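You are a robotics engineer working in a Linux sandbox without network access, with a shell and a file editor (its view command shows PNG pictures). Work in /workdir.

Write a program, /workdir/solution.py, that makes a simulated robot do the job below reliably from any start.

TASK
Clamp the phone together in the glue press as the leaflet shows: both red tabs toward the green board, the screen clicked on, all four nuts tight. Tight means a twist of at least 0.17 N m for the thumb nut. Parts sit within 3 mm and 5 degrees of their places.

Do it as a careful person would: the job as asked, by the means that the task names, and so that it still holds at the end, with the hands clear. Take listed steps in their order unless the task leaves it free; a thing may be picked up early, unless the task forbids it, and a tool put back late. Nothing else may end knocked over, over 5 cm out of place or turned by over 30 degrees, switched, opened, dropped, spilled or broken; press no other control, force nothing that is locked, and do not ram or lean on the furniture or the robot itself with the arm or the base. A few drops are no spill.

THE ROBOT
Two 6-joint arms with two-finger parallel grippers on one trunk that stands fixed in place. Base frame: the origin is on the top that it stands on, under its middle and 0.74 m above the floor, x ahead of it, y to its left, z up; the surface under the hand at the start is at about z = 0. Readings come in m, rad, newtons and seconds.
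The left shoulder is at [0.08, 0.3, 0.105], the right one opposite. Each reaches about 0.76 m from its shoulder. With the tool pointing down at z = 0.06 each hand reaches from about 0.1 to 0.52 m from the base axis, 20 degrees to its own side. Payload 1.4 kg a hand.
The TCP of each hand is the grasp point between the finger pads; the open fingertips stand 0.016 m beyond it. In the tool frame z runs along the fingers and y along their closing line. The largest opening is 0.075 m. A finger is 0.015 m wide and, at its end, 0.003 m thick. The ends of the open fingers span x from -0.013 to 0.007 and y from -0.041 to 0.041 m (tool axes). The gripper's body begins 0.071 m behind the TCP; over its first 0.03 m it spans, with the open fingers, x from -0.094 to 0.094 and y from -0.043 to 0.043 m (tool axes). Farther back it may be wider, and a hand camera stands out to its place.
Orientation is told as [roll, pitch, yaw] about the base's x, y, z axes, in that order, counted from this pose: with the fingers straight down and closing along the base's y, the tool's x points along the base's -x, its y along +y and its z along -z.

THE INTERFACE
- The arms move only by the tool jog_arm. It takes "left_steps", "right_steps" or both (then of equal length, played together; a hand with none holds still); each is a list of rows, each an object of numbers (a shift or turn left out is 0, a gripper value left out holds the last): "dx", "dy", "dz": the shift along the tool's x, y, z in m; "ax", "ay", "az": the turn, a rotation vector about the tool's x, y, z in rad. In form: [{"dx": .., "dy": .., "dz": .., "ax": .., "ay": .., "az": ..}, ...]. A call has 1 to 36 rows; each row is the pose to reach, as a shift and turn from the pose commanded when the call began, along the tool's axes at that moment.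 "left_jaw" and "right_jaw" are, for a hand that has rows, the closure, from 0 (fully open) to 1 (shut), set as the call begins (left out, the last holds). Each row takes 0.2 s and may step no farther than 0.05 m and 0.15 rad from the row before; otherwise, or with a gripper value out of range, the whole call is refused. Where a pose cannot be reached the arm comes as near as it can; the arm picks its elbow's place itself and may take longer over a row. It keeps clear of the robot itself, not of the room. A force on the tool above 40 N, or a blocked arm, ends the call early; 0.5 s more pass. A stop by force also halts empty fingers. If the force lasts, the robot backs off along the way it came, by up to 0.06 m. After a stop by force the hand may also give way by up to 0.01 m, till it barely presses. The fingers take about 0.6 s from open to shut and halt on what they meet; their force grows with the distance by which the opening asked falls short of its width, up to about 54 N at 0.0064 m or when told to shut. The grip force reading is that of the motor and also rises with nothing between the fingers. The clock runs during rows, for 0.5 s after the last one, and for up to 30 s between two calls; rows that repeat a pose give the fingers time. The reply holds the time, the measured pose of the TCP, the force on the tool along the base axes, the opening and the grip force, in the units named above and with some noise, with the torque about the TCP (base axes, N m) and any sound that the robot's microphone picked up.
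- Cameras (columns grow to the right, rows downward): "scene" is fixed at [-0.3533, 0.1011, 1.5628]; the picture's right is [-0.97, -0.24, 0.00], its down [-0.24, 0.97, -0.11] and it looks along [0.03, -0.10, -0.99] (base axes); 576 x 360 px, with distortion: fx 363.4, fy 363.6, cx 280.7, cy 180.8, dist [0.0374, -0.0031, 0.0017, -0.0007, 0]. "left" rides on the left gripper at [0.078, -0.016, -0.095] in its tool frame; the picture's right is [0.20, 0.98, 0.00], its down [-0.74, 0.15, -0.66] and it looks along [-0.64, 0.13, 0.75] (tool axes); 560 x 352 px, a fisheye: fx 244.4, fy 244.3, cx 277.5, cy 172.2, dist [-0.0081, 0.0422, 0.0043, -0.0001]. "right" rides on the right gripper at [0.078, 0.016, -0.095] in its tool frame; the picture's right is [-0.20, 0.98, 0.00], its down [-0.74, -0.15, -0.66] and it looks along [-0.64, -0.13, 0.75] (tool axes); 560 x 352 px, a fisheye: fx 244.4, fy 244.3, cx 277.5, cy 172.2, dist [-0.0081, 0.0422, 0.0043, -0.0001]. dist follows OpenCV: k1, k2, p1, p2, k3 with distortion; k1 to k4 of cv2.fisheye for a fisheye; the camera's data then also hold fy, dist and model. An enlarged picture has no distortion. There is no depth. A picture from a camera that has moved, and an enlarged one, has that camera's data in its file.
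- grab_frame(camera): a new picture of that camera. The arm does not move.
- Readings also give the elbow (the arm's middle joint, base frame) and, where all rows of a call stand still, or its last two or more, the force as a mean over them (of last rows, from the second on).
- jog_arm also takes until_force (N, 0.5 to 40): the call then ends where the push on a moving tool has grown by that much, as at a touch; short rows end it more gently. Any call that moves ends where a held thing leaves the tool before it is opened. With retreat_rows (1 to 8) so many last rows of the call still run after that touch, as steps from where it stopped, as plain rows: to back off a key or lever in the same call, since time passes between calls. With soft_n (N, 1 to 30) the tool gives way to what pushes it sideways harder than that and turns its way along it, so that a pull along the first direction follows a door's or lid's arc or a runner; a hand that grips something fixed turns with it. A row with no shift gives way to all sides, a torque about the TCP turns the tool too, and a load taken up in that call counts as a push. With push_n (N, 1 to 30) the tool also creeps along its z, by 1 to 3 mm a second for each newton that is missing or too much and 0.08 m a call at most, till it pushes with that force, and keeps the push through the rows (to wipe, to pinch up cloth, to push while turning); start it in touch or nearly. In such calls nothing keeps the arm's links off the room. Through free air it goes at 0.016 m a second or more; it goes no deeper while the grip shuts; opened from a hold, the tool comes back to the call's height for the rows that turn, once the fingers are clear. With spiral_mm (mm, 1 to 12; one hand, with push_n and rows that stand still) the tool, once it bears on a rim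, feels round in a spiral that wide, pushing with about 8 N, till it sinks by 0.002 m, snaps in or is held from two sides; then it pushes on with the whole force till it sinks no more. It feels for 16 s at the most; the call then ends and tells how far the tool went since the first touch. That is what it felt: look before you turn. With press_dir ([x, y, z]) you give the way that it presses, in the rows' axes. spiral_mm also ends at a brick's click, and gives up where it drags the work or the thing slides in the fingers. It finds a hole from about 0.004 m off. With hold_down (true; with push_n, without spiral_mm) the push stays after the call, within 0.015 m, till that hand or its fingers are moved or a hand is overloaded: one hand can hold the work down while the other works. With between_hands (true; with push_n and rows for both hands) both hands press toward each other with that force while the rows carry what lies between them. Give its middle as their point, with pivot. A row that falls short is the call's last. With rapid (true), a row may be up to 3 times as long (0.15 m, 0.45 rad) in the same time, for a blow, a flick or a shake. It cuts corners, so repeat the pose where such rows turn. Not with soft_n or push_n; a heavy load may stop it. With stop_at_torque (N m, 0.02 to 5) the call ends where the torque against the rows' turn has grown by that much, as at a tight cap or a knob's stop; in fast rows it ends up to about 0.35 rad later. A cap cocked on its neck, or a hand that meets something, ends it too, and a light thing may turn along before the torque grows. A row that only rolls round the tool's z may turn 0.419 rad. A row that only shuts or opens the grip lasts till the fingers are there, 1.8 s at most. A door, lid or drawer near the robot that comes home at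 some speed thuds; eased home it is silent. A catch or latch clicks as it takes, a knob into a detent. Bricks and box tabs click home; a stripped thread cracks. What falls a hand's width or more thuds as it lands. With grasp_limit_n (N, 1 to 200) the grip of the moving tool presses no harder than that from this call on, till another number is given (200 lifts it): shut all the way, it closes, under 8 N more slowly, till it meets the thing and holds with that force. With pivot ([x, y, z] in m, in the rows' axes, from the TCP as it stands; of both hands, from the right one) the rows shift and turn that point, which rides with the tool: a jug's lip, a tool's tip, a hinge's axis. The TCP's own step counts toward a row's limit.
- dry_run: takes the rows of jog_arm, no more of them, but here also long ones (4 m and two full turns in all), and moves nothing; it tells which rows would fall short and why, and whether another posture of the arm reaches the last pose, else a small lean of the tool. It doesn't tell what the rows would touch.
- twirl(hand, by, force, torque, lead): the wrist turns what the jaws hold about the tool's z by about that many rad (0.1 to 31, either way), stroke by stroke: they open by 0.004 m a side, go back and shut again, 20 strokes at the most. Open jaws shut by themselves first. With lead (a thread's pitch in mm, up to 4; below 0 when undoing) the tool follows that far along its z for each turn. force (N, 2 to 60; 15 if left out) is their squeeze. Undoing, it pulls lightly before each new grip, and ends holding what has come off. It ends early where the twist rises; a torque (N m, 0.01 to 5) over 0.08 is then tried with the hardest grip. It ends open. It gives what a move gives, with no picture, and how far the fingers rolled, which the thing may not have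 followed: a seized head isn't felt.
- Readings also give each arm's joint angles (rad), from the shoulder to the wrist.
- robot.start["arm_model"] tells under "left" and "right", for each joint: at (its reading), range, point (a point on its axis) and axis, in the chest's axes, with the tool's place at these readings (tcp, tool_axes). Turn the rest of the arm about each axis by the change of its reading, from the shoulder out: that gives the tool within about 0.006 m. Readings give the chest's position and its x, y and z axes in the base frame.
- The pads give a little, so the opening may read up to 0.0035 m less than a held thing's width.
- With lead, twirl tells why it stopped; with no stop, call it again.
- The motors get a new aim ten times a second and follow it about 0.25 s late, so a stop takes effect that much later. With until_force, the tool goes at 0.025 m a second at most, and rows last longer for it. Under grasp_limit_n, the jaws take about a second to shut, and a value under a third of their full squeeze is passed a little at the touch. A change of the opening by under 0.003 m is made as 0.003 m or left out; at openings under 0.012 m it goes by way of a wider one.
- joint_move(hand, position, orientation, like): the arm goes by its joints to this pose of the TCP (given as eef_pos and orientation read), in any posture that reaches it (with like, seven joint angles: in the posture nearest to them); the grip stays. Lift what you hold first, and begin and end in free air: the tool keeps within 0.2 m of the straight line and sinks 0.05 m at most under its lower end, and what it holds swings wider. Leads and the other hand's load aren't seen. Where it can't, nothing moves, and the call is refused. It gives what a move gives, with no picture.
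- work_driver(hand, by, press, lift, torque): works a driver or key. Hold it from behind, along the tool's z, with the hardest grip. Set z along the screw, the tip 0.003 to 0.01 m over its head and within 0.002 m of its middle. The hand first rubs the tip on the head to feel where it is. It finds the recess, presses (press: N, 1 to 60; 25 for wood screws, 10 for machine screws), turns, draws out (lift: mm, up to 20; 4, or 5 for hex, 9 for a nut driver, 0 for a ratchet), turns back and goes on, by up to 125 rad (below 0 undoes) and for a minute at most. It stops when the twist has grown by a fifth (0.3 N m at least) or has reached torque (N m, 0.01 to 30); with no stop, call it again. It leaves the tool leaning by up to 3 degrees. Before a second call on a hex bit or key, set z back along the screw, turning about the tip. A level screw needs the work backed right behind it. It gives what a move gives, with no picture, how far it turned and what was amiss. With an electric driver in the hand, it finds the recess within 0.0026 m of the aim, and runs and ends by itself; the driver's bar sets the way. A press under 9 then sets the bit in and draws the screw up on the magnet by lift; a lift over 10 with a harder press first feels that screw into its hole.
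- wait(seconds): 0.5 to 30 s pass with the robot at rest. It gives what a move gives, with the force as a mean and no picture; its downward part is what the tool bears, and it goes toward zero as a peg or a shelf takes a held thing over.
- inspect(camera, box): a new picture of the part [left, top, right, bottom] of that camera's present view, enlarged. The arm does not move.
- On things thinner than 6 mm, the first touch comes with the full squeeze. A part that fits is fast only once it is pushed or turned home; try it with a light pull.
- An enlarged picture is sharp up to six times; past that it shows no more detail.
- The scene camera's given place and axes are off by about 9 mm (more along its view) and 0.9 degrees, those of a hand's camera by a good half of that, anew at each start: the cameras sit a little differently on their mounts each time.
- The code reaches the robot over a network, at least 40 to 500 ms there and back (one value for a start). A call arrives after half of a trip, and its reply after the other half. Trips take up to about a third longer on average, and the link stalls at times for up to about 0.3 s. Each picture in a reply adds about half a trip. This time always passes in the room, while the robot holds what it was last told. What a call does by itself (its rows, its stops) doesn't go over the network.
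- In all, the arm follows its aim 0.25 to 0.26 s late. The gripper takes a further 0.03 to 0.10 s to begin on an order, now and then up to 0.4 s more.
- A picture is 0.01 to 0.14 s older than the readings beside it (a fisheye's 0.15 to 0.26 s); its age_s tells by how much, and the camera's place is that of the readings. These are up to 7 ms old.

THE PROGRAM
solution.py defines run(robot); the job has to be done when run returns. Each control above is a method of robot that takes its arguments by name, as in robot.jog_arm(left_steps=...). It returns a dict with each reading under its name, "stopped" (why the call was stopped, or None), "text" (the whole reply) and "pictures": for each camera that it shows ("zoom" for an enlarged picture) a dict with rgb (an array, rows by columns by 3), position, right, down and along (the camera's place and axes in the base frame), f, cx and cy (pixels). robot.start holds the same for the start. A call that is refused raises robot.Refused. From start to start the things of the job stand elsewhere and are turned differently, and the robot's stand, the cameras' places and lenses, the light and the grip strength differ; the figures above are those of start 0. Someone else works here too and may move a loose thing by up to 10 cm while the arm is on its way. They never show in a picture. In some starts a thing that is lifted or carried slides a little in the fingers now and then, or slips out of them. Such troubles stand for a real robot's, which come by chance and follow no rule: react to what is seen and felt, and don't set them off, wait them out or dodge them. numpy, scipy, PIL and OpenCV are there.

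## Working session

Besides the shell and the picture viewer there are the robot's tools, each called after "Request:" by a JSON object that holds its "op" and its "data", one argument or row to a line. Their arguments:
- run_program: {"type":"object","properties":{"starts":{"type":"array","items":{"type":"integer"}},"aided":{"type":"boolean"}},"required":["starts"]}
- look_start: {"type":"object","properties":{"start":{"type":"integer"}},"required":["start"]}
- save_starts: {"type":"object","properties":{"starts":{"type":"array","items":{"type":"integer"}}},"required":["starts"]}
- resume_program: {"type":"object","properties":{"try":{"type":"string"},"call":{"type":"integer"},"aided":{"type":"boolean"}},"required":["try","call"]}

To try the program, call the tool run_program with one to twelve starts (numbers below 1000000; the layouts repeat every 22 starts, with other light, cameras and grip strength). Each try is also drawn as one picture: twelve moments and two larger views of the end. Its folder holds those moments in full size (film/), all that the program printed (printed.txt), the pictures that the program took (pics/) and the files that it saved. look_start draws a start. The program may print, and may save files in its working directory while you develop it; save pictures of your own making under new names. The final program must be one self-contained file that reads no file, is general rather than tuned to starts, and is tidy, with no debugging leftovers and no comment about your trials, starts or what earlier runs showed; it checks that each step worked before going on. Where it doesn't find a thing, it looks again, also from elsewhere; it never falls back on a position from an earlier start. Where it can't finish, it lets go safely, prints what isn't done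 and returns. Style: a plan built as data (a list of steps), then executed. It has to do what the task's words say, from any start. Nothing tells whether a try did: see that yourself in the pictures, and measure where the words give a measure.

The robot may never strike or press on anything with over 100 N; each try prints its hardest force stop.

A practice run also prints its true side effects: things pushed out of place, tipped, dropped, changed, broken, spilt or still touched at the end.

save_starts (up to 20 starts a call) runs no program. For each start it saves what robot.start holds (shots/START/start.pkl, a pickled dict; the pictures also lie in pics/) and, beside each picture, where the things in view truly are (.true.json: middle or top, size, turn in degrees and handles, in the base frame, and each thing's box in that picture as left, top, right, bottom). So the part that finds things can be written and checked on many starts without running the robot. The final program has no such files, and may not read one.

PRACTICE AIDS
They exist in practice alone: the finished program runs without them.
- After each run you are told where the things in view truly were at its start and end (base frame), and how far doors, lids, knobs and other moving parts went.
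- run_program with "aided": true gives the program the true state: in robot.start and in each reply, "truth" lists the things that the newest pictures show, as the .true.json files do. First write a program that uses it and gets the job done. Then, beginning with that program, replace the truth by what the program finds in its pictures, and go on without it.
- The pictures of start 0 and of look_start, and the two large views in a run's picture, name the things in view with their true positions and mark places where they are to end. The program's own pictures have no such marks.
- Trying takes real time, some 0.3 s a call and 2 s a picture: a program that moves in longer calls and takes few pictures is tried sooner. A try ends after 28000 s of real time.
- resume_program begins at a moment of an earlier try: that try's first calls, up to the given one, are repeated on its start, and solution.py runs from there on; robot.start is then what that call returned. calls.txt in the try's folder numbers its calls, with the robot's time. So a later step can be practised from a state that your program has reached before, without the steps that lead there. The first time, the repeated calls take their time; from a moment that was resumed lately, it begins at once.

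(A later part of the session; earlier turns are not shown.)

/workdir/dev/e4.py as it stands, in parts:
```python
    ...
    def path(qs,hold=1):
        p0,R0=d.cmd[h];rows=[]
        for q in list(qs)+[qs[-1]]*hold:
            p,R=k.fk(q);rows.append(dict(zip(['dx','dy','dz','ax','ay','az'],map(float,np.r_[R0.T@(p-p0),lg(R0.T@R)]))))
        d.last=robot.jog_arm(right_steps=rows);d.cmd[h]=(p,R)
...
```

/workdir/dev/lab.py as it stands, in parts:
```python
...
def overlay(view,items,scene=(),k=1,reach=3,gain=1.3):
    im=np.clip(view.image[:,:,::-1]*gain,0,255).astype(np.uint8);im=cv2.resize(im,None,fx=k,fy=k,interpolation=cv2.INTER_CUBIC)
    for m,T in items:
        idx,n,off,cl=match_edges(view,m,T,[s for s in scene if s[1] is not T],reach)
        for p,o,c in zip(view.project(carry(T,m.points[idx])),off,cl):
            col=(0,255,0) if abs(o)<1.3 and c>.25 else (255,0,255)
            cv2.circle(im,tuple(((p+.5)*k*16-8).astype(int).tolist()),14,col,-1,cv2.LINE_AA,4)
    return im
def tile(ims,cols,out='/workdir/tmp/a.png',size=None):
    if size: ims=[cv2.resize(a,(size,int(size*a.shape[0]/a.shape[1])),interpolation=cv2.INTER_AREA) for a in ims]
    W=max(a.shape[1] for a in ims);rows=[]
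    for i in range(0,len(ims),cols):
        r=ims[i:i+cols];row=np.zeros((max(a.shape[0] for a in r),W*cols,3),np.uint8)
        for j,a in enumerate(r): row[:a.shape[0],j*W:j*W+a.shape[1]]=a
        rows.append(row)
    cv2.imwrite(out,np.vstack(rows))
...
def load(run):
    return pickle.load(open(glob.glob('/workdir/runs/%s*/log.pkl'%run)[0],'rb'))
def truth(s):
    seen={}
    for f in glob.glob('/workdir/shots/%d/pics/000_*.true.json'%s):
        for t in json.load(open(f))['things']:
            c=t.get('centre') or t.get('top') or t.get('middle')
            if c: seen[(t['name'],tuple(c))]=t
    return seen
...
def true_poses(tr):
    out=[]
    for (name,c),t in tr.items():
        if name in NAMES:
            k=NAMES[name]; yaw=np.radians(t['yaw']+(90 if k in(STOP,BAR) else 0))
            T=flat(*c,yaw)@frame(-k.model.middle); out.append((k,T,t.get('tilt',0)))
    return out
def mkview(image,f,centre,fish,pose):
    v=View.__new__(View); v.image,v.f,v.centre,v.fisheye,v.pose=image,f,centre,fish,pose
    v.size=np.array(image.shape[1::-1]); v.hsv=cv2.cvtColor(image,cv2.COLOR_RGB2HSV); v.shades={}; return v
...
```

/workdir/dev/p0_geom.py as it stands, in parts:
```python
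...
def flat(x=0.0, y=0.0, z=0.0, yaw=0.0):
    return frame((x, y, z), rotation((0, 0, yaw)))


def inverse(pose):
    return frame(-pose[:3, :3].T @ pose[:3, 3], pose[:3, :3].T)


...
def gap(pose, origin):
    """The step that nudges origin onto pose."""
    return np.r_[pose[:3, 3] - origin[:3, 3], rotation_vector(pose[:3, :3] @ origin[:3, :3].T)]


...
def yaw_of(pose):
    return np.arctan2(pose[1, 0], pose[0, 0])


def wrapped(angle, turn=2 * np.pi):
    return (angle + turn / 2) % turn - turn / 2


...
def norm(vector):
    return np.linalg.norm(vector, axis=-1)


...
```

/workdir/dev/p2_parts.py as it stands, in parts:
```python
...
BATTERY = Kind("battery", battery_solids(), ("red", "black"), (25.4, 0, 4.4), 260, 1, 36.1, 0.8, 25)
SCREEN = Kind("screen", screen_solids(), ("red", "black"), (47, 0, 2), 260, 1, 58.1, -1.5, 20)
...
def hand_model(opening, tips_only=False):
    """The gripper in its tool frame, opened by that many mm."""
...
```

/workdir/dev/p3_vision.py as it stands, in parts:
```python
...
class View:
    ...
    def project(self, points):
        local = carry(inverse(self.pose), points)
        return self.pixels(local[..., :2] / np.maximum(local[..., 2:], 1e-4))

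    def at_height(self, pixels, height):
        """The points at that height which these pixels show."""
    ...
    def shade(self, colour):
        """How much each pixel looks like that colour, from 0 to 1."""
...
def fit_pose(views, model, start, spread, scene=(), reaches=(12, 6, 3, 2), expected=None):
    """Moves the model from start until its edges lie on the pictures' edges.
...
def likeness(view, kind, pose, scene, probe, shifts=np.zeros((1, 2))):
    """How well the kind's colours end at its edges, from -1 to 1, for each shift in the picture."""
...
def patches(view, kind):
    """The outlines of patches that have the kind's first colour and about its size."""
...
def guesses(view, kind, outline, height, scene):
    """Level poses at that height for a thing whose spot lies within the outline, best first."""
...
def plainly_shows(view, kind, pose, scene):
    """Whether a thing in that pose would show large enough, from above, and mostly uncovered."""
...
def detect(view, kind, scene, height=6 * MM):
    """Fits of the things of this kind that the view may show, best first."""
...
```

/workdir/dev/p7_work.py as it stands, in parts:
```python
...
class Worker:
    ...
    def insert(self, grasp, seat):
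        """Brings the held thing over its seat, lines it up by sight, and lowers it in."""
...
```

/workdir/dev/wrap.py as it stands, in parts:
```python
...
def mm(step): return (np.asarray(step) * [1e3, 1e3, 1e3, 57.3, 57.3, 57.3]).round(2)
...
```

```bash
                     for swing in (-0.4, -0.2, 0, 0.2, 0.4, 0.6, 0.8, 1.0)]
            free = list(itertools.takewhile(lambda joints: self.room(arm, joints) > 0.03, poses))
            self.drive(arm, (free or poses[:1])[-1], **arm.jaw(WIDEST))
            arm.parked = True

    def viewpoints(self, arm, point, distances=(0.24,), margin=0.03):
        """Joint angles from which the hand's camera sees the point, clear of the fingers."""
        camera = inverse(arm.fingers)
        sight = camera[:3, :3] @ [0, -np.sin(0.3), np.cos(0.3)]
        for distance, turn, lean, roll in itertools.product(distances, (0, 0.7, -0.7, 1.4, -1.4), (0.1, 0.35, 0.6),
                                                            (0, 0.3, -0.3)):
            axes = (rotation((0, 0, arm.azimuth(point))) @ rotation((roll, -lean, 0)) @ rotation((0, 0, turn)) @ DOWN)
            pose = frame(point - axes @ (camera[:3, 3] + distance * sight), axes)
            joints = arm.solve(pose) if (axes @ sight)[2] < -0.6 else None
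            if joints is not None and self.aloft(arm, joints) is joints and self.room(arm, joints) > margin:
                yield joints

    # Getting to know the press and the arms

    def find_press(self):
        """Finds the press in the scene camera. Till the leaflet is measured, the hands shun the space behind it."""
        picture = self.robot.start["pictures"]["scene"]
        camera, balance = camera_pose(picture), colour_balance(picture)
        whole = View(picture, camera, balance)
        fits = detect(whole, PRESS, (), 0)
        for y in (0.0, 0.2, -0.2):
            if not fits:
                pixels = whole.project(np.array([[x, y + side, 0] for x in (0.05, 0.5) for side in (0.2, -0.2)]))
                box = np.clip(np.r_[pixels.min(0), pixels.max(0)], 0, np.tile(whole.size, 2))
                picture = self.robot.inspect(camera="scene", box=[int(edge) for edge in box])["pictures"]["zoom"]
                fits = detect(View(picture, camera, balance), PRESS, (), 0)
        if not fits:
            raise Trouble("the press is not to be seen")
        pose, yaw = fits[0].pose, yaw_of(fits[0].pose)
        self.press = Thing(PRESS, flat(*pose[:2, 3], 0, yaw if np.sin(yaw) < 0 else yaw + np.pi))
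        self.leaflet = Thing(LEAFLET, self.press.pose @ flat(y=0.34))

    def sight_press(self, arm, view, shift=2 * MM, turn=0.012):
        """Fits the press in a hand's picture and learns from it. Returns its pose as this picture shows it."""
        fit = refit(view, PRESS, self.press.pose, self.scene(self.press), shift, turn)
        if fit is None:
            return None
        relative = inverse(view.pose) @ fit.pose
        arm.learn(fit.pose, fit.information, self.press.pose)
        view.pose = arm.camera()
        say('  press', round(fit.support, 2), fit.count, mm(gap(fit.pose, self.press.pose)), 'f', round(view.f))
        return view.pose @ relative

    def calibrate(self, arm):
        """Looks at the press from several sides, to learn the arm's errors and where its fingers are."""
        views, visited = [], []
        for _ in range(10):
            choices = list(self.viewpoints(arm, self.press.pose[:3, 3], (0.22, 0.28), 0.04 if arm.sightings else 0.07))
            if not visited:
                goal = min(choices, key=lambda joints: norm(joints - arm.joints))
            else:
                goal = max(choices, key=lambda joints: norm((np.array(visited) - joints) * [1, 2, 2, 2, 2, 0.6]).min()
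                           - 0.1 * np.abs(joints - arm.joints).max())
            self.travel(arm, goal)
            visited.append(goal)
            view = arm.look()
            views.append((arm.joints, view))
            if len(arm.sightings) < 2 or self.sight_press(arm, view, 5 * MM, 0.03) is None:
                for fit in detect(view, PRESS, (), 0)[:1]:
                    fit = refit(view, PRESS, fit.pose, (), 0.01, 0.05) or fit
                    turned = abs(wrapped(yaw_of(fit.pose) - yaw_of(self.press.pose))) > np.pi / 2
                    arm.learn(fit.pose @ flat(yaw=np.pi * turned), fit.information, self.press.pose)
            if len(arm.sightings) >= 7:
                break
        else:
            raise Trouble(f"the {arm.hand} camera does not find the press")
        first = not any(other.calibrated for other in self.arms)
        if first:
            self.anchor(arm)
        arm.find_fingers([view for _, view in views])
        for joints, view in views:
            view.pose, view.riders = arm.camera(joints), [(hand_model(round(arm.opening / MM)), arm.fingers)]
        if first:
            self.find_leaflet([view for _, view in views])
        arm.calibrated = True
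        say(arm.hand, 'errors', arm.errors.round(3), 'fingers', mm(gap(arm.mount @ arm.fingers, np.eye(4))), 'res', np.std([mm(gap(self.press.pose, arm.camera(q) @ r)) for q, r, w in arm.sightings], 0).round(2))
        self.notice(*(view for _, view in views))

    def anchor(self, arm):
        """Moves the press, and what was placed by it, to where this arm has found it."""
        shift = inverse(flat(*arm.base[:2, 3], 0, yaw_of(arm.base)))
        for thing in (self.press, self.leaflet):
            thing.pose = shift @ thing.pose
        arm.relearn(self.press.pose)

    def find_leaflet(self, views):
        spread = [0.04, 0.04, 0.002, 0.003, 0.003, 0.06]
        fits = [fit_pose(views, LEAFLET.model, self.leaflet.pose @ flat(x, y), spread, (), (24, 14, 8, 4, 2))
                for x in (-0.08, -0.04, 0, 0.04, 0.08) for y in (-0.05, -0.025, 0, 0.025)]
        best = max(fits, key=lambda fit: fit.count)
        say('leaflet', best.count, round(best.support, 2), mm(gap(inverse(self.press.pose) @ best.pose, np.eye(4))))
        if best.support > 0.45:
            self.leaflet.pose = best.pose

    # Finding the parts

    def notice(self, *views):
        """Brings the loose things, and the map of bare table, up to date with these whole pictures."""
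        loose = self.loose()
        settled = [thing for thing in self.things if thing not in loose]
        claims = []
        for thing in loose:
            plain = [view for view in views if plainly_shows(view, thing.kind, thing.pose, self.scene(thing))]
            fits = filter(None, [refit(view, thing.kind, thing.pose, self.scene(thing), 4 * MM, 0.05) for view in plain])
            best = max(fits, key=lambda fit: fit.merit, default=None)
            if best and (best.merit > 0.5 * thing.merit or not alike(thing.kind, best.pose, thing.pose, 0.008, 0.15)):
                thing.pose, thing.merit = best.pose, best.merit
            if best or not plain:
                claims.append(thing)
        for view in views:
            self.map_table(view)
            for kind in STOCK:
                if sum(thing.kind is kind for thing in settled) < STOCK[kind]:
                    claims += [Thing(kind, fit.pose, fit.merit) for fit in detect(view, kind, self.scene(*loose))]
        self.things = settled
        for claim in sorted(claims, key=lambda thing: -thing.merit * (1.3 if thing in loose else 1)):
            if (sum(thing.kind is claim.kind for thing in self.things) < STOCK[claim.kind]
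                    and (claim in loose or self.credible(claim)) and not any(map(claim.rivals, self.things))):
                self.things.append(claim)
        say('things', *('\n     %-14s %s merit %.0f%s' % (t.kind.name, mm(gap(t.pose, np.eye(4))).round(), t.merit, '' if t in loose else ' NEW') for t in self.loose() if t not in loose), 'GONE', [t.kind.name for t in loose if t not in self.things])

    def credible(self, thing):
        spot = carry(inverse(self.leaflet.pose) @ thing.pose, thing.kind.spot)
        return thing.merit > 8 and LEAFLET.model.distance(spot[None])[0] > 3 * MM and spot[1] < 0.1

    def map_table(self, view):
        pixels = view.project(self.cells)
        index = np.flatnonzero(view.shows(pixels) & (unit(view.pose[:3, 3] - self.cells)[:, 2] > 0.6))
        for part in np.array_split(index, len(index) // 20000 + 1) if len(index) else ():
            bare = sample(view.shade("table"), pixels[None, part])[0] > 0.5
            self.bare[part[bare]] = self.watched[part[bare]] = True

    def search(self, kind):
        """Looks over the table, at the least watched places first, until a loose thing of this kind shows."""
        for _ in range(12):
            if self.loose(kind):
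                return
            spots = [np.array([x, y, 0]) for x in (0.1, 0.27, 0.44) for y in np.linspace(-0.42, 0.42, 7)]
            near = [norm(self.cells - spot) < 0.1 for spot in spots]
            if min(self.watched[cells].mean() for cells in near) > 0.9:
                self.watched[:] = False
            lack = [1 - self.watched[cells].mean() - 0.8 * norm(spot - self.press.pose[:3, 3]) for spot, cells in zip(spots, near)]
            best = int(np.argmax(lack))
            self.watched |= near[best]
            self.look_at(spots[best])
        raise Trouble(f"no {kind.name} is to be seen")

    def look_at(self, point):
        """Takes a whole picture of the table around the point, from as straight above as may be."""
        for arm in sorted(self.arms, key=lambda arm: norm(point - arm.points[0]) + 0.1 * arm.parked):
            choices = list(self.viewpoints(arm, point))
            if choices:
                self.travel(arm, min(choices, key=lambda joints: norm(arm.camera(joints)[:2, 3] - point[:2])
                                     + 0.03 * norm(joints - arm.joints) + 0.04 * random.random()), **arm.jaw(WIDEST))
                return self.notice(arm.look())


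def between(arm, start, end, stride=0.04):
    """Joint angles on the direct way from start to end, a row apart; without the start."""
    step = gap(arm.tool(end), arm.tool(start))
    turn = max(np.abs(end - start).max(), norm(step[3:]))
    count = int(max(norm(step[:3]) / stride, abs(end - start)[0] / 0.11, turn / 0.13)) + 1
    return [start + (end - start) * (k + 1) / count for k in range(count)]


def straight(arm, start, end):
    """Joint angles that keep the tool on the straight line from start to end; without the start."""
    if start is end:
        return []
    origin, step, path = arm.tool(start), gap(arm.tool(end), arm.tool(start)), between(arm, start, end, 0.02)
    return [arm.nearest(nudged(origin, step * (k + 1) / len(path)), joints) for k, joints in enumerate(path)]
EOF
python - <<'EOF'
def sub(path, a, b, n=1):
    s=open(path).read(); assert a in s, (path,a); open(path,'w').write(s.replace(a,b) if n==0 else s.replace(a,b,n))
sub('/workdir/dev/p0_geom.py','import itertools\n','import itertools\nimport random\n')
sub('/workdir/dev/p4_arm.py','ROW_KEYS =','WIDEST = 0.075\nROW_KEYS =')
sub('/workdir/dev/p4_arm.py','opening / 0.075','opening / WIDEST')
sub('/workdir/dev/p4_arm.py','''    def azimuth(self''','''    def upper_arm(self, joints):
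        """The places of the shoulder and the elbow."""
        swing, lift = (rotation(self.axes[k] * (joints[k] - self.home[k])) for k in (0, 1))
        shoulder = self.points[0] + swing @ (self.points[1] - self.points[0])
        return shoulder, shoulder + swing @ lift @ (self.points[2] - self.points[1])

    def azimuth(self''')
sub('/workdir/dev/p4_arm.py','''    def body(self''','''    def find_fingers(self, views):
        """Fits the open fingertips, which stand still in the pictures while the background changes."""
        tips = hand_model(round(self.opening / MM), tips_only=True)
        bright = np.percentile([view.image for view in views], 85, axis=0)
        camera = frame(self.true_mount[:3, 3], self.mount[:3, :3])
        still = View({**self.robot.start["pictures"][self.hand], "rgb": bright}, camera)
        spread = [8 * MM] * 3 + [0.006] * 3
        fits = [fit_pose([still], tips, frame(np.multiply(shift, 8 * MM)), spread, (), (12, 8, 5, 3, 2), np.eye(4))
                for shift in itertools.product((0, 1, -1), repeat=3)]
        best = max(fits, key=lambda fit: fit.count)
        if best.support < 0.6:
            raise Trouble(f"the {self.hand} camera does not show its fingers")
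        self.fingers = inverse(camera) @ best.pose
        sharp = self.look(carry(self.tool(), tips.corners))
        sharp.pose, sharp.riders = camera, ()
        self.fingers = inverse(camera) @ fit_pose([still, sharp], tips, best.pose, spread, (), (5, 3, 2), np.eye(4)).pose

    def body(self''')
EOF
cat > dev/p6_grasp.py <<'EOF'
# ---------------------------------------------------------------- choosing a grasp

RELEASE = 6 * MM
NEAR, SNUG = 6 * MM, 1.2 * MM


@functools.lru_cache(maxsize=None)
def holds(kind):
    """Ways to hold a kind of thing, cheapest first: (cost, the tool's pose in the thing's frame, the grip).

    The grip is the thing's pose in the tool's frame once the fingers have squared it up.
    """
    spins = np.arange(16) * np.pi / 8 if kind.round_grip else (0, np.pi)
    slides = (0,) if kind.round_grip else (0, 0.006, -0.006, 0.013, -0.013)
    rolls = (0, 0.14, -0.14) if kind.width < 0.025 else (0,)
    found = []
    for spin, slide, pitch, roll in itertools.product(spins, slides, np.radians([0, 9, -9, 18, -18, 28, -28]), rolls):
        def tool(lean):
            axes = rotation((0, 0, spin)) @ rotation((lean, 0, 0)) @ rotation((0, pitch, 0)) @ DOWN
            height = kind.tips + 5 * MM * abs(np.sin(pitch)) + (kind.width / 2 + NEAR) * abs(np.sin(lean))
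            return frame((slide, 0, height) - TIP * MM * axes[:, 2], axes)

        if clearance(hand_model(round(kind.width / MM) + 10), tool(roll), kind.model, np.eye(4)) > SNUG:
            found.append((2.5 * abs(pitch) + 50 * abs(slide) + 9 * abs(roll), tool(roll), inverse(tool(0))))
    return sorted(found, key=lambda hold: hold[0])


class Stance:
    """How one arm comes down to a pose of its tool: at what cost, and which loose things hinder it."""

    def __init__(self, cost, hindrances, opening):
        self.cost, self.hindrances, self.opening = cost, hindrances, opening


class Grasp:
    """One way to take a thing and bring it to a goal."""

    def __init__(self, arm, thing, hold, grip, goal, take, put, cost):
        self.arm, self.thing, self.hold, self.grip, self.goal = arm, thing, hold, grip, goal
        self.opening, self.hindrances = take.opening, take.hindrances + put.hindrances
        self.cost = cost + take.cost + put.cost


class Planner:
    """Finds grasps that are within reach and keep the hand clear of everything else."""

    def __init__(self, bench):
        self.bench, self.failures = bench, []

    def stance(self, arm, tool, thing, openings, rise=0.035):
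        """The best Stance for this pose of the tool with one of these openings, or None."""
        bench = self.bench
        joints = arm.solve(tool) if norm(tool[:2, 3] - arm.points[0, :2]) < 0.62 else None
        above = None if joints is None else arm.solve(raised(tool, rise), joints)
        if above is None:
            return None
        spare = min(np.min(np.minimum(q - arm.lowest, arm.highest - q)) for q in (joints, above))
        room = min(bench.room(arm, q) for q in (joints, above, bench.aloft(arm, above)))
        if spare < 0.03 or room < 5 * MM:
            return None
        others = [other for other in (bench.press, *bench.things)
                  if other is not thing and norm(other.pose[:3, 3] - tool[:3, 3]) < other.kind.model.radius + 0.16]
        options = []
        for order, opening in enumerate(openings):
            hand = hand_model(round(opening / MM))
            gaps = [min(other.clearance(hand, raised(tool, lift)) for lift in (2.5 * MM, 0.012)) for other in others]
            close = [other for other, size in zip(others, gaps) if size < SNUG]
            if all(other in bench.loose() for other in close):
                cost = (0.4 * order + 10 * len(close) + 300 * max(0, NEAR - min(gaps, default=1)) + 4 * self.clutter(tool, opening)
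                        + 8 * max(0, 0.15 - spare) + 60 * max(0, 0.025 - room))
                options.append(Stance(cost, close, opening))
        return min(options, key=lambda option: option.cost, default=None)

    def clutter(self, tool, opening):
        """The share of the ground under low fingertips that has not been seen bare."""
        if carry(tool, (0, 0, TIP * MM))[2] > 0.009:
            return 0.0
        tips = carry(tool, [(0, side * (opening / 2 + 2 * MM), TIP * MM) for side in (1, -1)])
        under = [norm(self.bench.cells[:, :2] - tip[:2]) < 6 * MM for tip in tips]
        return max(1 - self.bench.bare[cells].mean() if cells.any() else 0 for cells in under)

    def taking(self, arm, thing, pose, hold):
        openings = [min(WIDEST, thing.kind.width + spare) for spare in (0.014, 0.007)]
        return self.stance(arm, pose @ hold, thing, openings)

    def putting(self, arm, thing, goal, grip):
        return self.stance(arm, goal @ inverse(grip), thing, [thing.kind.width + RELEASE])

    def handicap(self, arm, thing, hold):
        """What it costs to change arms, and to repeat a grasp that has failed."""
        repeats = sum(kind is thing.kind and hand is arm and norm(gap(thing.pose @ hold, tool) * LEVER) < 0.01
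                      for kind, hand, tool in self.failures)
        return 0.4 * arm.parked + 1.5 * repeats

    def direct(self, thing, goals, suits=lambda arm, goal, grip: True):
        """The cheapest Grasp that brings the thing to one of the goals, or None."""
        best, puts = None, {}
        for (cost, hold, grip), arm in itertools.product(holds(thing.kind), self.bench.arms):
            cost += self.handicap(arm, thing, hold)
            if best and cost >= best.cost or not any(suits(arm, goal, grip) for goal in goals):
                continue
            take = self.taking(arm, thing, thing.pose, hold)
            for goal in goals if take and not (best and cost + take.cost >= best.cost) else ():
                key = arm, (goal @ inverse(grip)).round(4).tobytes()
                if key not in puts:
                    puts[key] = suits(arm, goal, grip) and self.putting(arm, thing, goal, grip)
                grasp = puts[key] and Grasp(arm, thing, hold, grip, goal, take, puts[key], cost)
                if grasp and (best is None or grasp.cost < best.cost):
                    best = grasp
        return best

    def free_spots(self, thing):
        """Level poses for the thing on bare table, clear of all else, the nearest to the press first."""
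        bench, model = self.bench, thing.kind.model
        covered = bench.cells[~bench.bare]
        covered = covered[model.distance(carry(inverse(thing.pose), covered + (0, 0, thing.pose[2, 3] + MM))) > 0.004]
        middle = (bench.press.pose[:3, 3] + (0.26, 0, 0)) / 2
        for point in sorted(table_grid(0.03), key=lambda point: norm(point - middle)):
            nearby = covered[norm(covered - point) < model.radius + 0.015]
            for yaw in np.arange(8 if thing.kind.symmetry else 1) * np.pi / 4 if point[0] > 0.08 else ():
                pose = flat(*point, yaw)
                inside = model.distance(carry(inverse(pose), nearby + (0, 0, MM))) < 0.01 if len(nearby) else []
                if np.sum(inside) < 4 and all(clearance(model, pose, *other) > 0.014 for other in bench.scene(thing)):
                    yield pose

    def relay(self, thing, goals=(), suits=lambda arm, goal, grip: True):
        """A Grasp that sets the thing down on a free spot, from where it can be brought to one of the goals."""
        best, count = None, 0
        for spot in itertools.islice(self.free_spots(thing), 120):
            first = self.direct(thing, self.turns(thing.kind, spot))
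            start, thing.pose = thing.pose, spot
            second = first and goals and self.direct(thing, goals, suits)
            thing.pose = start
            if first and (second or not goals):
                cost, count = first.cost + (second.cost if goals else 0), count + 1
                if best is None or cost < best[0]:
                    best = cost, first
                if count > 8 or cost < 2:
                    break
        return best and best[1]

    @staticmethod
    def turns(kind, pose):
        """The poses in which the thing would sit the same."""
        count = kind.symmetry or 16
        return [pose @ flat(yaw=2 * np.pi * k / count) for k in range(count)]


EOF
cat > dev/p7_work.py <<'EOF'
# ---------------------------------------------------------------- taking and putting

class Seat:
    """A part's place in the press (mm, degrees).

    It first meets its guides at gate above that place, and is let go at drop above it. A seat
    that is on another part follows that part.
    """

    def __init__(self, kind, x, y, z, yaw, gate, drop=0.0, on=None):
        self.kind, self.pose = kind, flat(x * MM, y * MM, z * MM, np.radians(yaw))
        self.gate, self.drop, self.on = gate * MM, drop * MM, on
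        self.thing = None


class Worker:
    """Carries out the steps of the plan."""

    def __init__(self, robot):
        self.robot, self.bench = robot, Bench(robot)
        self.planner = Planner(self.bench)

    def get_ready(self):
        bench = self.bench
        bench.find_press()
        for arm in sorted(bench.arms, key=lambda arm: arm.side * bench.press.pose[1, 3]):
            bench.calibrate(arm)

    def place_of(self, seat):
        """The seat's pose in the frame of the press."""
        if seat.on is None:
            return seat.pose
        below = inverse(self.bench.press.pose) @ seat.on.thing.pose
        return flat(*below[:2, 3], 0, yaw_of(below)) @ seat.pose

    def choose(self, seat):
        """The next grasp that serves the seat, and whether it leads straight there."""
        bench, planner = self.bench, self.planner
        bench.search(seat.kind)
        goal = raised(bench.press.pose @ self.place_of(seat), seat.drop)
        goals, suits = planner.turns(seat.kind, goal), self.can_twirl if seat.kind is NUT else lambda *_: True
        grasps = [grasp for thing in bench.loose(seat.kind) for grasp in [planner.direct(thing, goals, suits)] if grasp]
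        grasp = min(grasps, key=lambda grasp: grasp.cost + 10 * len(self.lying_on(grasp.thing)), default=None)
        direct = grasp is not None
        for thing in bench.loose(seat.kind):
            grasp = grasp or planner.relay(thing, goals, suits)
        for _ in range(3):
            if grasp is None:
                break
            hindrances = self.lying_on(grasp.thing) + grasp.hindrances
            if direct:
                hindrances += [thing for thing in bench.loose() if thing is not grasp.thing
                               and min(thing.clearance(seat.kind.model, raised(goal, lift)) for lift in (0, 0.01)) < 3 * MM]
            if not hindrances:
                return grasp, direct
            grasp, direct = planner.relay(hindrances[0]), False
        raise Trouble(f"there is no way to take the {seat.kind.name}")

    def lying_on(self, thing):
        """The loose things that would be lifted along with it."""
        model, top = thing.kind.model, carry(thing.pose, thing.kind.model.middle)[2]
        return [other for other in self.bench.loose() if carry(other.pose, other.kind.model.middle)[2] > top
                and other is not thing and min(other.clearance(model, raised(thing.pose, lift * MM)) for lift in (2, 4, 7)) < -0.5 * MM]

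    @staticmethod
    def can_twirl(arm, goal, grip):
        return tilt_of(grip) < 0.02 and norm(goal[:2, 3] - arm.points[0, :2]) < 0.425

    def fetch(self, seat):
        """Ends with a thing for the seat in one hand, and returns the grasp. Clears the way as needed."""
        bench = self.bench
        grasp, direct = self.choose(seat)
        for _ in range(10):
            arm = grasp.arm
            say('plan', arm.hand, grasp.thing.kind.name, 'direct' if direct else 'relay to %s' % mm(gap(grasp.goal, np.eye(4))), 'cost %.2f' % grasp.cost, 'hold', mm(gap(grasp.hold, frame(axes=DOWN))), 'open', grasp.opening)
            above = bench.aloft(arm, arm.solve(grasp.thing.pose @ grasp.hold))
            bench.travel(arm, above, **arm.jaw(WIDEST))
            view = arm.look()
            bench.notice(view)
            grasp, direct = self.choose(seat)
            if grasp.arm is arm and plainly_shows(view, grasp.thing.kind, grasp.thing.pose, bench.scene(grasp.thing)):
                self.take(grasp)
                if direct:
                    return grasp
                self.set_aside(grasp)
                grasp, direct = self.choose(seat)
        raise Trouble(f"the {seat.kind.name} could not be fetched")

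    def take(self, grasp):
        """Looks closely at the thing from just above, comes down on it, and grips it."""
        bench, arm, thing, kind = self.bench, grasp.arm, grasp.thing, grasp.thing.kind
        self.planner.failures.append((kind, arm, thing.pose @ grasp.hold))
        lift = kind.model.high[2] - kind.tips + 0.009

        def aim(height):
            return arm.nearest(thing.pose @ raised(grasp.hold, height), arm.joints)

        bench.travel(arm, arm.nearest(thing.pose @ raised(grasp.hold, lift)), **arm.jaw(grasp.opening))
        view = arm.look(carry(thing.pose, kind.model.corners * 1.1 + np.sign(kind.model.corners) * 3 * MM))
        fit = refit(view, kind, thing.pose, bench.scene(thing), 3 * MM, 0.04)
        if fit is None:
            thing.merit = 0.0
            raise Trouble(f"the {kind.name} is not where it was")
        say('  close', round(fit.support, 2), fit.count, round(fit.likeness, 2), mm(gap(fit.pose, thing.pose)), 'at', mm(gap(fit.pose, np.eye(4))), 'f', round(view.f))
        thing.pose = fit.pose
        arm.glide(aim(lift - 4 * MM))
        miss = arm.glide(aim(0), 4 * MM)
        say('  down', mm(miss), arm.reply[arm.hand + '_contact_force'])
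        if norm(miss[:3]) > 0.8 * MM and not arm.reply["stopped"]:
            miss = arm.glide(aim(0))
            say('  down', mm(miss), arm.reply[arm.hand + '_contact_force'])
        if miss[2] < -2.5 * MM:
            raise Trouble(f"the fingers did not get down beside the {kind.name}")
        arm.shift_jaws(0, grasp_limit_n=kind.squeeze)
        arm.load, arm.grip = thing, squared(inverse(arm.tool()) @ thing.pose, grasp.grip)
        say('  grip', arm.opening, arm.reply[arm.hand + '_finger_force'], mm(gap(arm.grip, grasp.grip)))
        bench.check_load(arm)
        arm.glide(arm.nearest(raised(arm.tool(), 0.012), arm.joints), 4 * MM)
        bench.check_load(arm)
        self.planner.failures.pop()

    def sight_load(self, arm, view):
        """Fits the held thing in a picture from its hand."""
        thing, tool = arm.load, arm.tool()
        turn = np.kron(np.eye(2), tool[:3, :3])
        for size, reaches in ((1, (14, 8, 4, 2)), (4, (40, 28, 18, 10, 5, 3, 2))):
            spread = np.array([1.2 * MM * size, 0.5 * MM, 1.2 * MM * size, 0.012, 0.03 * size, 0.012 if thing.kind.symmetry else 0.001])
            fit = fit_pose([view], thing.kind.model, tool @ arm.grip, turn @ np.diag(spread ** 2) @ turn.T,
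                           self.bench.scene(thing), reaches)
            say('  load', round(fit.support, 2), fit.count, mm(gap(inverse(tool) @ fit.pose, arm.grip)))
            if fit.support > 0.65 and fit.count > 25:
                arm.grip = inverse(tool) @ fit.pose
                return
        raise Trouble(f"the {thing.kind.name} does not sit in the fingers as it should")

    def let_go(self, arm):
        thing, arm.load = arm.load, None
        thing.pose = arm.tool() @ arm.grip
        arm.shift_jaws(thing.kind.width + RELEASE)
        arm.glide(arm.nearest(raised(arm.tool(), thing.kind.model.high[2] - thing.kind.tips + 0.006), arm.joints), 6 * MM)
        return thing

    def set_aside(self, grasp):
        arm = grasp.arm
        tool = grasp.goal @ inverse(arm.grip)
        self.bench.travel(arm, arm.nearest(raised(tool, 0.012)))
        arm.glide(arm.nearest(raised(tool, max(0.5 * MM, MM - grasp.thing.kind.tips)), arm.joints))
        self.let_go(arm).pose = grasp.goal

    def insert(self, grasp, seat):
        """Brings the held thing over its seat, lines it up by sight, and lowers it in."""
        bench, arm = self.bench, grasp.arm
        place = inverse(bench.press.pose) @ raised(grasp.goal, -seat.drop)
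        hover, press = seat.gate + 0.008, bench.press.pose

        def aim(height):
            goal = press @ raised(place, height)
            return arm.nearest(goal @ inverse(arm.grip), None if height == hover else arm.joints)

        for _ in range(5):
            bench.travel(arm, aim(hover))
            around = np.vstack([carry(arm.tool() @ arm.grip, seat.kind.model.corners), carry(press, press_marks(place))])
            view = arm.look(around)
            press = bench.sight_press(arm, view)
            if press is None:
                press = bench.press.pose
                say('  NO PRESS')
            self.sight_load(arm, view)
            say('  off', mm(gap(arm.tool(aim(hover)), arm.tool())))
            if norm(gap(arm.tool(aim(hover)), arm.tool()) * LEVER) > 5 * MM:
                continue
            arm.settle(aim(seat.gate + 4 * MM))
            say('  settled', mm(gap(press @ raised(place, seat.gate + 4 * MM), arm.tool() @ arm.grip)))
            for height in sorted({max(seat.gate - 4 * MM, seat.drop), seat.drop}, reverse=True):
                arm.glide(aim(height), 2 * MM)
                miss = gap(press @ raised(place, height), arm.tool() @ arm.grip)
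                say('  lowered', round(height / MM, 1), mm(miss), arm.reply[arm.hand + '_contact_force'])
                bench.check_load(arm)
                if miss[2] < -2.2 * MM:
                    break
            else:
                return
        raise Trouble(f"the {seat.kind.name} does not go into its place")

    def check_seat(self, arm, seat, thing):
        """Looks whether the thing sits in its seat."""
        bench = self.bench
        bench.travel(arm, bench.aloft(arm, arm.joints), **arm.jaw(WIDEST))
        expected = bench.press.pose @ self.place_of(seat)
        thing.pose = min(self.planner.turns(seat.kind, expected), key=lambda pose: norm(gap(pose, thing.pose)))
        view = arm.look(carry(bench.press.pose, PRESS.model.corners * [0.9, 0.9, 1]))
        press = bench.sight_press(arm, view)
        shift = np.eye(4) if press is None else press @ inverse(bench.press.pose)
        fit = refit(view, seat.kind, shift @ thing.pose, bench.scene(thing), 2 * MM, 0.04)
        if fit:
            miss = gap(inverse(bench.press.pose) @ inverse(shift) @ fit.pose, inverse(bench.press.pose) @ thing.pose)
            say('  seat', round(fit.support, 2), fit.count, round(fit.likeness, 2), mm(miss))
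            thing.pose = inverse(shift) @ fit.pose
        if not fit or norm(miss[:2]) > 2.3 * MM or abs(miss[2]) > 2 * MM or norm(miss[3:]) > 0.06:
            raise Trouble(f"the {seat.kind.name} does not sit in its place")
        thing.done, seat.thing = True, thing

    def fit_part(self, seat):
        grasp = self.fetch(seat)
        self.insert(grasp, seat)
        self.check_seat(grasp.arm, seat, self.let_go(grasp.arm))


def squared(seen, planned):
    """The grip once the closing fingers have centred the thing and turned it to face them."""
    step = gap(seen, planned)
    return nudged(planned, step * [1, 0, 1, 0, 1, 0])


def press_marks(place):
    """Points of the press around a place in it, that a picture of that place should take in."""
    points = np.array([(x, y, 0.02) for x in (-0.05, 0.05) for y in (-0.06, 0.06)])
    return points + [0.7, 0, 0] * place[:3, 3]


# ---------------------------------------------------------------- the plan

def make_seats():
    body = Seat(BODY, 0, 0, 19.9, 0, 18, 0.3)
    return [Seat(STOP, PIN_X, 0, 12, 90, 10.1), Seat(STOP, -PIN_X, 0, 12, -90, 10.1), body,
            Seat(BATTERY, -11, 0, 21.2, 0, 5, 2, on=body), Seat(SCREEN, 0, 0, 26.4, 0, 11.6, 2, on=body),
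            Seat(PAD, 0, 0, 28.3, 0, 9.7, 0.3), Seat(PLATE, 0, 0, 36.1, 0, 2, 0.3),
            Seat(BAR, STUD_X, 0, 42.1, 90, 17), Seat(BAR, -STUD_X, 0, 42.1, 90, 17)]
EOF
cat > dev/e7.py <<'EOF'
def job(robot):
    global W
    W = w = Worker(robot); w.get_ready()
    for seat in make_seats()[:5]:
        say('=====', seat.kind.name)
        w.fit_part(seat)
def run(robot): logged_run(robot, job)
EOF
cat >> dev/lab.py <<'EOF'
def replay(run,exp,upto=None):
    exec(open(_D+'/'+exp+'.py').read(),globals()); log=load(run); logged_run(None,job,old=log[:upto] if upto else log); return log
EOF
cat > tmp/t6.py <<'EOF'
import sys; sys.path.insert(0,'/workdir/dev'); from lab import *; import lab
s=int(sys.argv[1]); V,P=pickle.load(open('/workdir/tmp/sv%d.pkl'%s,'rb')); log=load('008_start%d'%s)
class R: start=lab._unpack(log[0][2])
def job(robot):
    global w
    w=Worker(robot); b=w.bench; b.find_press(); b.press.pose=P; b.leaflet.pose=P@flat(y=.34)
    views=[mkview(*a[:5]) for a in V]
    for v,a in zip(views,V): v.riders=[(hand_model(75),inverse(v.pose)@a[5])]
    b.find_leaflet(views[:7]); b.notice(*views[:7]); b.notice(*views[7:])
    for arm in b.arms: arm.joints=np.array([arm.side*arm.axes[0,2],-.2,1.9,1.35,1.57,0]); arm.parked=True
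    for seat in make_seats()+[Seat(NUT,36*a,47*c,52.2,0,7,5) for a,c in SIGNS]:
        if not b.loose(seat.kind): print('no',seat.kind.name); continue
        for k in range(3):
            grasp,direct=w.choose(seat)
            lab.say('plan', grasp.arm.hand, grasp.thing.kind.name, 'direct' if direct else 'relay to %s' % lab.mm(gap(grasp.goal, np.eye(4))), 'cost %.2f' % grasp.cost, 'hold', lab.mm(gap(grasp.hold, frame(axes=DOWN))), 'open', grasp.opening)
            grasp.thing.pose=grasp.goal
            if direct: grasp.thing.done=True; seat.thing=grasp.thing; break
    im=b.bare.reshape(360,-1).T[::-1,::-1].astype(np.uint8)*255
    cv2.imwrite('/workdir/tmp/a.png',cv2.resize(im,None,fx=3,fy=3,interpolation=0))
lab.logged_run(None,job,old=log[:1])
EOF
python tmp/t6.py 12; python tmp/t6.py 9
```

```text
[#0 t=0 r=2] leaflet 523 0.72 [ 30.   339.45   2.63  -0.19  -0.21   1.54]
[#0 t=0 r=32] things 
     pressure plate [ 300. -283.    9.   -1.   -1.   96.] merit 89 NEW 
     pad            [ 210. -290.    8.   -0.    2.   80.] merit 60 NEW 
     end stop       [367. -50.  -2.   1.   0. -19.] merit 42 NEW 
     thumb nut      [183. -68.  -1.   1.   2.   0.] merit 39 NEW 
     end stop       [ 439. -156.   -1.    1.   -0. -110.] merit 38 NEW 
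     phone body     [218. 118.   5.  -0.   1. -88.] merit 38 NEW 
     thumb nut      [ 386. -163.   -2.   -0.    3.   -0.] merit 34 NEW 
     clamp bar      [ 434. -332.    6.    6.    6.   79.] merit 25 NEW 
     thumb nut      [  70. -111.    1.   -1.   -2.    0.] merit 21 NEW 
     clamp bar      [ 378. -320.    7.   -3.    0.   79.] merit 20 NEW 
     screen         [317. 120.   7.   1.  -0. -88.] merit 11 NEW 
     battery        [ 261.  228.    1.   -0.   -3. -172.] merit 10 NEW GONE []
[#0 t=0 r=63] things 
     screen         [313. 110.   9.   1.  -0. -87.] merit 59 NEW 
     clamp bar      [ 375. -319.    8.    0.    1.   80.] merit 44 NEW 
     clamp bar      [ 426. -329.    6.    1.    2.   80.] merit 41 NEW 
     battery        [ 260.  226.   -1.    1.   -3. -173.] merit 26 NEW GONE ['clamp bar', 'clamp bar', 'screen', 'battery']
[#0 t=0 r=65] plan right end stop direct cost 0.40 hold [ 0.  0. 24.  0.  0.  0.] open 0.0339
[#0 t=0 r=66] plan right end stop direct cost 2.05 hold [   2.5    -2.21   26.66  -14.04   12.51 -178.4 ] open 0.0339
[#0 t=0 r=66] plan left phone body direct cost 0.79 hold [-2.5   0.   17.79  0.   -9.    0.  ] open 0.0726
[#0 t=0 r=79] plan left battery relay to [150.     0.     0.     0.    -0.   180.01] cost 0.40 hold [  0.     0.    16.8    0.    -0.   180.01] open 0.0501
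[#0 t=0 r=81] plan right battery direct cost 1.23 hold [  0.     0.    16.8    0.    -0.   180.01] open 0.0501
[#0 t=0 r=83] plan left screen direct cost 2.15 hold [ -4.94   0.    15.26   0.   -18.     0.  ] open 0.07210000000000001
[#0 t=0 r=85] plan right pad direct cost 2.08 hold [  0.     0.    17.5    0.    -0.   180.01] open 0.0709
[#0 t=0 r=86] plan right pressure plate direct cost 0.40 hold [ 0.  0. 27.  0.  0.  0.] open 0.0317
[#0 t=0 r=89] plan right clamp bar direct cost 1.54 hold [ 2.5   0.   17.79  0.    9.    0.  ] open 0.0318
[#0 t=0 r=91] plan right clamp bar direct cost 2.01 hold [ -4.94   0.    17.96   0.   -18.     0.  ] open 0.0318
[#0 t=0 r=92] plan right thumb nut direct cost 0.40 hold [ 0.  0. 19.  0.  0.  0.] open 0.0376
[#0 t=0 r=93] plan right thumb nut direct cost 0.40 hold [ 0.  0. 19.  0.  0.  0.] open 0.0376
[#0 t=0 r=94] plan right thumb nut direct cost 1.02 hold [  0.     0.    19.     0.    -0.   180.01] open 0.0376
no thumb nut
[#0 t=0 r=94] end
[#0 t=0 r=2] leaflet 351 0.65 [ -1.32 350.23   3.34  -0.11   0.05   0.34]
[#0 t=0 r=27] things 
     phone body     [255. 233.  10.   1.  -1. -75.] merit 152 NEW 
     end stop       [457.  70.  -1.   0.   0.  99.] merit 64 NEW 
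     end stop       [488. -42.  -1.   1.   0. 116.] merit 47 NEW 
     clamp bar      [ 432. -221.    5.   -2.   -1.  112.] merit 46 NEW 
     clamp bar      [ 480. -197.    7.   -1.    1.  111.] merit 42 NEW 
     pressure plate [ 361. -241.   11.   -0.    1.  112.] merit 41 NEW 
     thumb nut      [397.   3.   1.  -0.   0.  -0.] merit 38 NEW 
     thumb nut      [358.  87.  -1.  -1.   1.  -0.] merit 35 NEW 
     thumb nut      [451. 142.   1.   1.   1.  -0.] merit 32 NEW 
     thumb nut      [110. -25.   3.   1.  -1.   0.] merit 27 NEW 
     pad            [ 275. -289.    5.   -1.    0.  112.] merit 19 NEW GONE []
[#0 t=0 r=52] things 
     pad            [ 277. -279.   10.    0.   -0.  112.] merit 29 NEW GONE ['pad']
[#0 t=0 r=56] plan right end stop direct cost 2.43 hold [ 0.    2.23 26.07 -8.02  0.    0.  ] open 0.0339
[#0 t=0 r=57] plan left end stop direct cost 2.45 hold [  4.94   2.12  26.84  27.9   12.35 176.14] open 0.0339
[#0 t=0 r=58] plan left phone body direct cost 0.79 hold [-2.5   0.   17.79  0.   -9.    0.  ] open 0.0726
no battery
no screen
[#0 t=0 r=58] plan right pad direct cost 0.47 hold [ 0.   0.  17.5  0.   0.   0. ] open 0.0709
[#0 t=0 r=59] plan right pressure plate direct cost 0.40 hold [   0.      0.     27.      0.      0.   -135.01] open 0.0317
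[#0 t=0 r=65] plan right clamp bar direct cost 2.57 hold [  4.94  -0.    17.96  28.16  -0.   177.8 ] open 0.0318
[#0 t=0 r=70] plan right clamp bar direct cost 2.86 hold [-2.5  -2.21 19.71  8.01 -8.99 -0.63] open 0.0318
[#0 t=0 r=74] plan right thumb nut direct cost 0.40 hold [  0.     0.    19.     0.     0.   135.01] open 0.0376
[#0 t=0 r=75] plan left thumb nut direct cost 0.40 hold [   0.      0.     19.      0.      0.   -135.01] open 0.0376
[#0 t=0 r=76] plan left thumb nut direct cost 0.40 hold [ 0.  0. 19.  0.  0.  0.] open 0.0376
[#0 t=0 r=78] plan left thumb nut direct cost 0.40 hold [  0.    0.   19.    0.    0.  -67.5] open 0.0376
[#0 t=0 r=78] end
```

```bash
cd /workdir && cat > tmp/t7.py <<'EOF'
import sys; sys.path.insert(0,'/workdir/dev'); from lab import *; import lab
V,P=pickle.load(open('/workdir/tmp/sv9.pkl','rb')); TP=true_poses(truth(9)); ims=[]
for i,a in enumerate(V):
    v=mkview(*a[:5]); v.riders=[(hand_model(75),inverse(v.pose)@a[5])]
    T={k:flat(.021,.003,0,-.011)@t for k,t,_ in TP}
    if not plainly_shows(v,SCREEN,T[SCREEN],()): continue
    items=[]
    for k in (SCREEN,BATTERY):
        for f in detect(v,k,()):
            print(i,k.name,round(f.support,2),f.count,round(f.likeness,2),round(f.merit),lab.mm(gap(f.pose,T[k])).round()); items.append((k.model,f.pose))
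        f=fit_pose([v],k.model,T[k],[.005]*3+[.05]*3); print('  true',i,k.name,round(f.support,2),f.count,likeness(v,k,f.pose,(),.0015),lab.mm(gap(f.pose,T[k])).round())
    c=v.project(T[SCREEN][:3,3]).astype(int); 
    for im in (overlay(v,[(k.model,T[k]) for k in (SCREEN,BATTERY)],k=3),cv2.resize((np.dstack([v.shade('black')*0,v.shade('black'),v.shade('red')])*255).astype(np.uint8),None,fx=3,fy=3)):
        im=cv2.copyMakeBorder(im,300,300,300,300,0); ims.append(im[c[1]*3+60:c[1]*3+540,c[0]*3+60:c[0]*3+540])
tile(ims,4)
EOF
python tmp/t7.py; grep -h fingers runs/008_start{9,12}/printed.txt
```

```text
  true 0 screen 0.81 215 [0.2839] [-5.  2. -1.  0. -1. -0.]
  true 0 battery 0.81 146 [0.3424] [-3.  3. -3. -1. -0. -1.]
[#21 t=45 r=53] left errors [ 0.011  0.002 -0.016 -0.063  0.05  -0.06   0.003  0.007  0.012  0.004  0.004 -0.001 -0.001  0.    -0.     0.001 -0.002 -0.003  0.005 -0.003  0.005 -0.011 -0.007  0.008] fingers [ 1.59 -4.67 -3.22 -0.05  0.27  0.  ]
[#47 t=113 r=114] right errors [-0.004  0.01   0.007  0.029  0.038 -0.004 -0.004 -0.001  0.005  0.003  0.004 -0.001  0.02   0.004 -0.    -0.002 -0.003  0.001 -0.002  0.001  0.009 -0.004  0.001  0.002] fingers [ 7.76  3.61 -6.91  0.09  0.06  0.16]
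[#21 t=44 r=54] right errors [-0.035  0.001  0.013  0.033 -0.001  0.018  0.003  0.001  0.004 -0.011  0.008 -0.001  0.003  0.001 -0.    -0.002 -0.001 -0.008 -0.004 -0.006  0.008  0.    -0.009  0.001] fingers [  0.55   5.71 -11.21  -0.01  -0.04  -0.15]
[#47 t=109 r=114] left errors [ 0.026  0.01  -0.003 -0.033  0.017 -0.032  0.002  0.001  0.001 -0.005 -0.    -0.002 -0.001  0.003 -0.     0.001 -0.003 -0.006 -0.001  0.006  0.016  0.004 -0.012 -0.   ] fingers [ 15.65  -0.76 -10.    -0.5    0.09   0.32]
```

View /workdir/tmp/a.png

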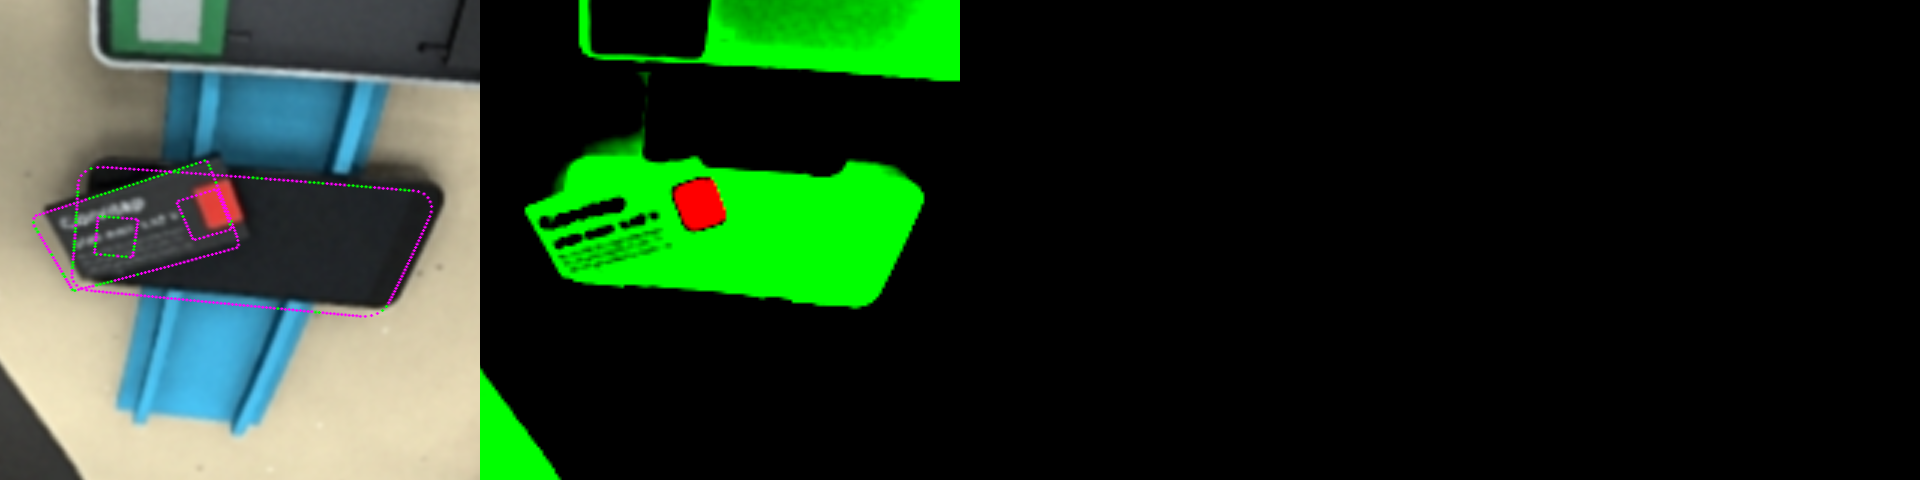

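```bash
cd /workdir && cat > tmp/t7.py <<'EOF'
import sys; sys.path.insert(0,'/workdir/dev'); from lab import *; import lab
V,P=pickle.load(open('/workdir/tmp/sv9.pkl','rb')); TP=true_poses(truth(9)); ims=[]
a=V[0]; v=mkview(*a[:5]); v.riders=[(hand_model(75),inverse(v.pose)@a[5])]
T={k:flat(.021,.003,0,-.011)@t for k,t,_ in TP}; k=BATTERY
for o in patches(v,k):
    p=v.at_height(o[:,0].mean(0),.01); print(p)
    if norm(p-T[k][:3,3])<.06:
        G=guesses(v,k,o,.006,()); print([int(np.degrees(wrapped(yaw_of(g)-yaw_of(T[k])))) for g in G])
        for g in G[:8]:
            f=fit_pose([v],k.model,g,[.005]*3+[.07]*3,(),(12,8,4,3,2)); print(round(f.support,2),f.count,likeness(v,k,f.pose,(),.0015),lab.mm(gap(f.pose,T[k])).round())
            c=v.project(T[k][:3,3]).astype(int); im=overlay(v,[(k.model,f.pose)],k=4,gain=1.8); ims.append(im[c[1]*4-160:c[1]*4+160,c[0]*4-200:c[0]*4+200])
tile(ims,4)
EOF
python tmp/t7.py
```

```text
[0.3401 0.2416 0.01  ]
[3, -3, -178, 175, -9, 15, 9, -172, -15, 169, 21, -21, 27, -166, 163, 33, 144, -27, 156, -33, 113, 119, -160, 150, 126, 39, 138, 89, -153, 95, 101, 107, -70, -113, 83, 58, -64]
0.83 149 [0.3437] [-3.  3. -3. -1. -0. -1.]
0.83 149 [0.3411] [-3.  3. -3. -1. -0. -1.]
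0.52 94 [0.3034] [ -31.   46.  -11.   -1.   10. -178.]
0.5 90 [0.3119] [ -30.   46.  -11.   -2.   10. -179.]
0.83 150 [0.3424] [-3.  3. -3. -1. -0. -2.]
0.48 86 [0.3203] [ 5. 11. -8. -1. -1. 13.]
0.57 102 [0.3374] [ 6. 10. -9. -5. -5.  8.]
0.51 92 [0.3302] [ -31.   45.  -14.    4.    5. -176.]
[0.437  0.4644 0.01  ]
```

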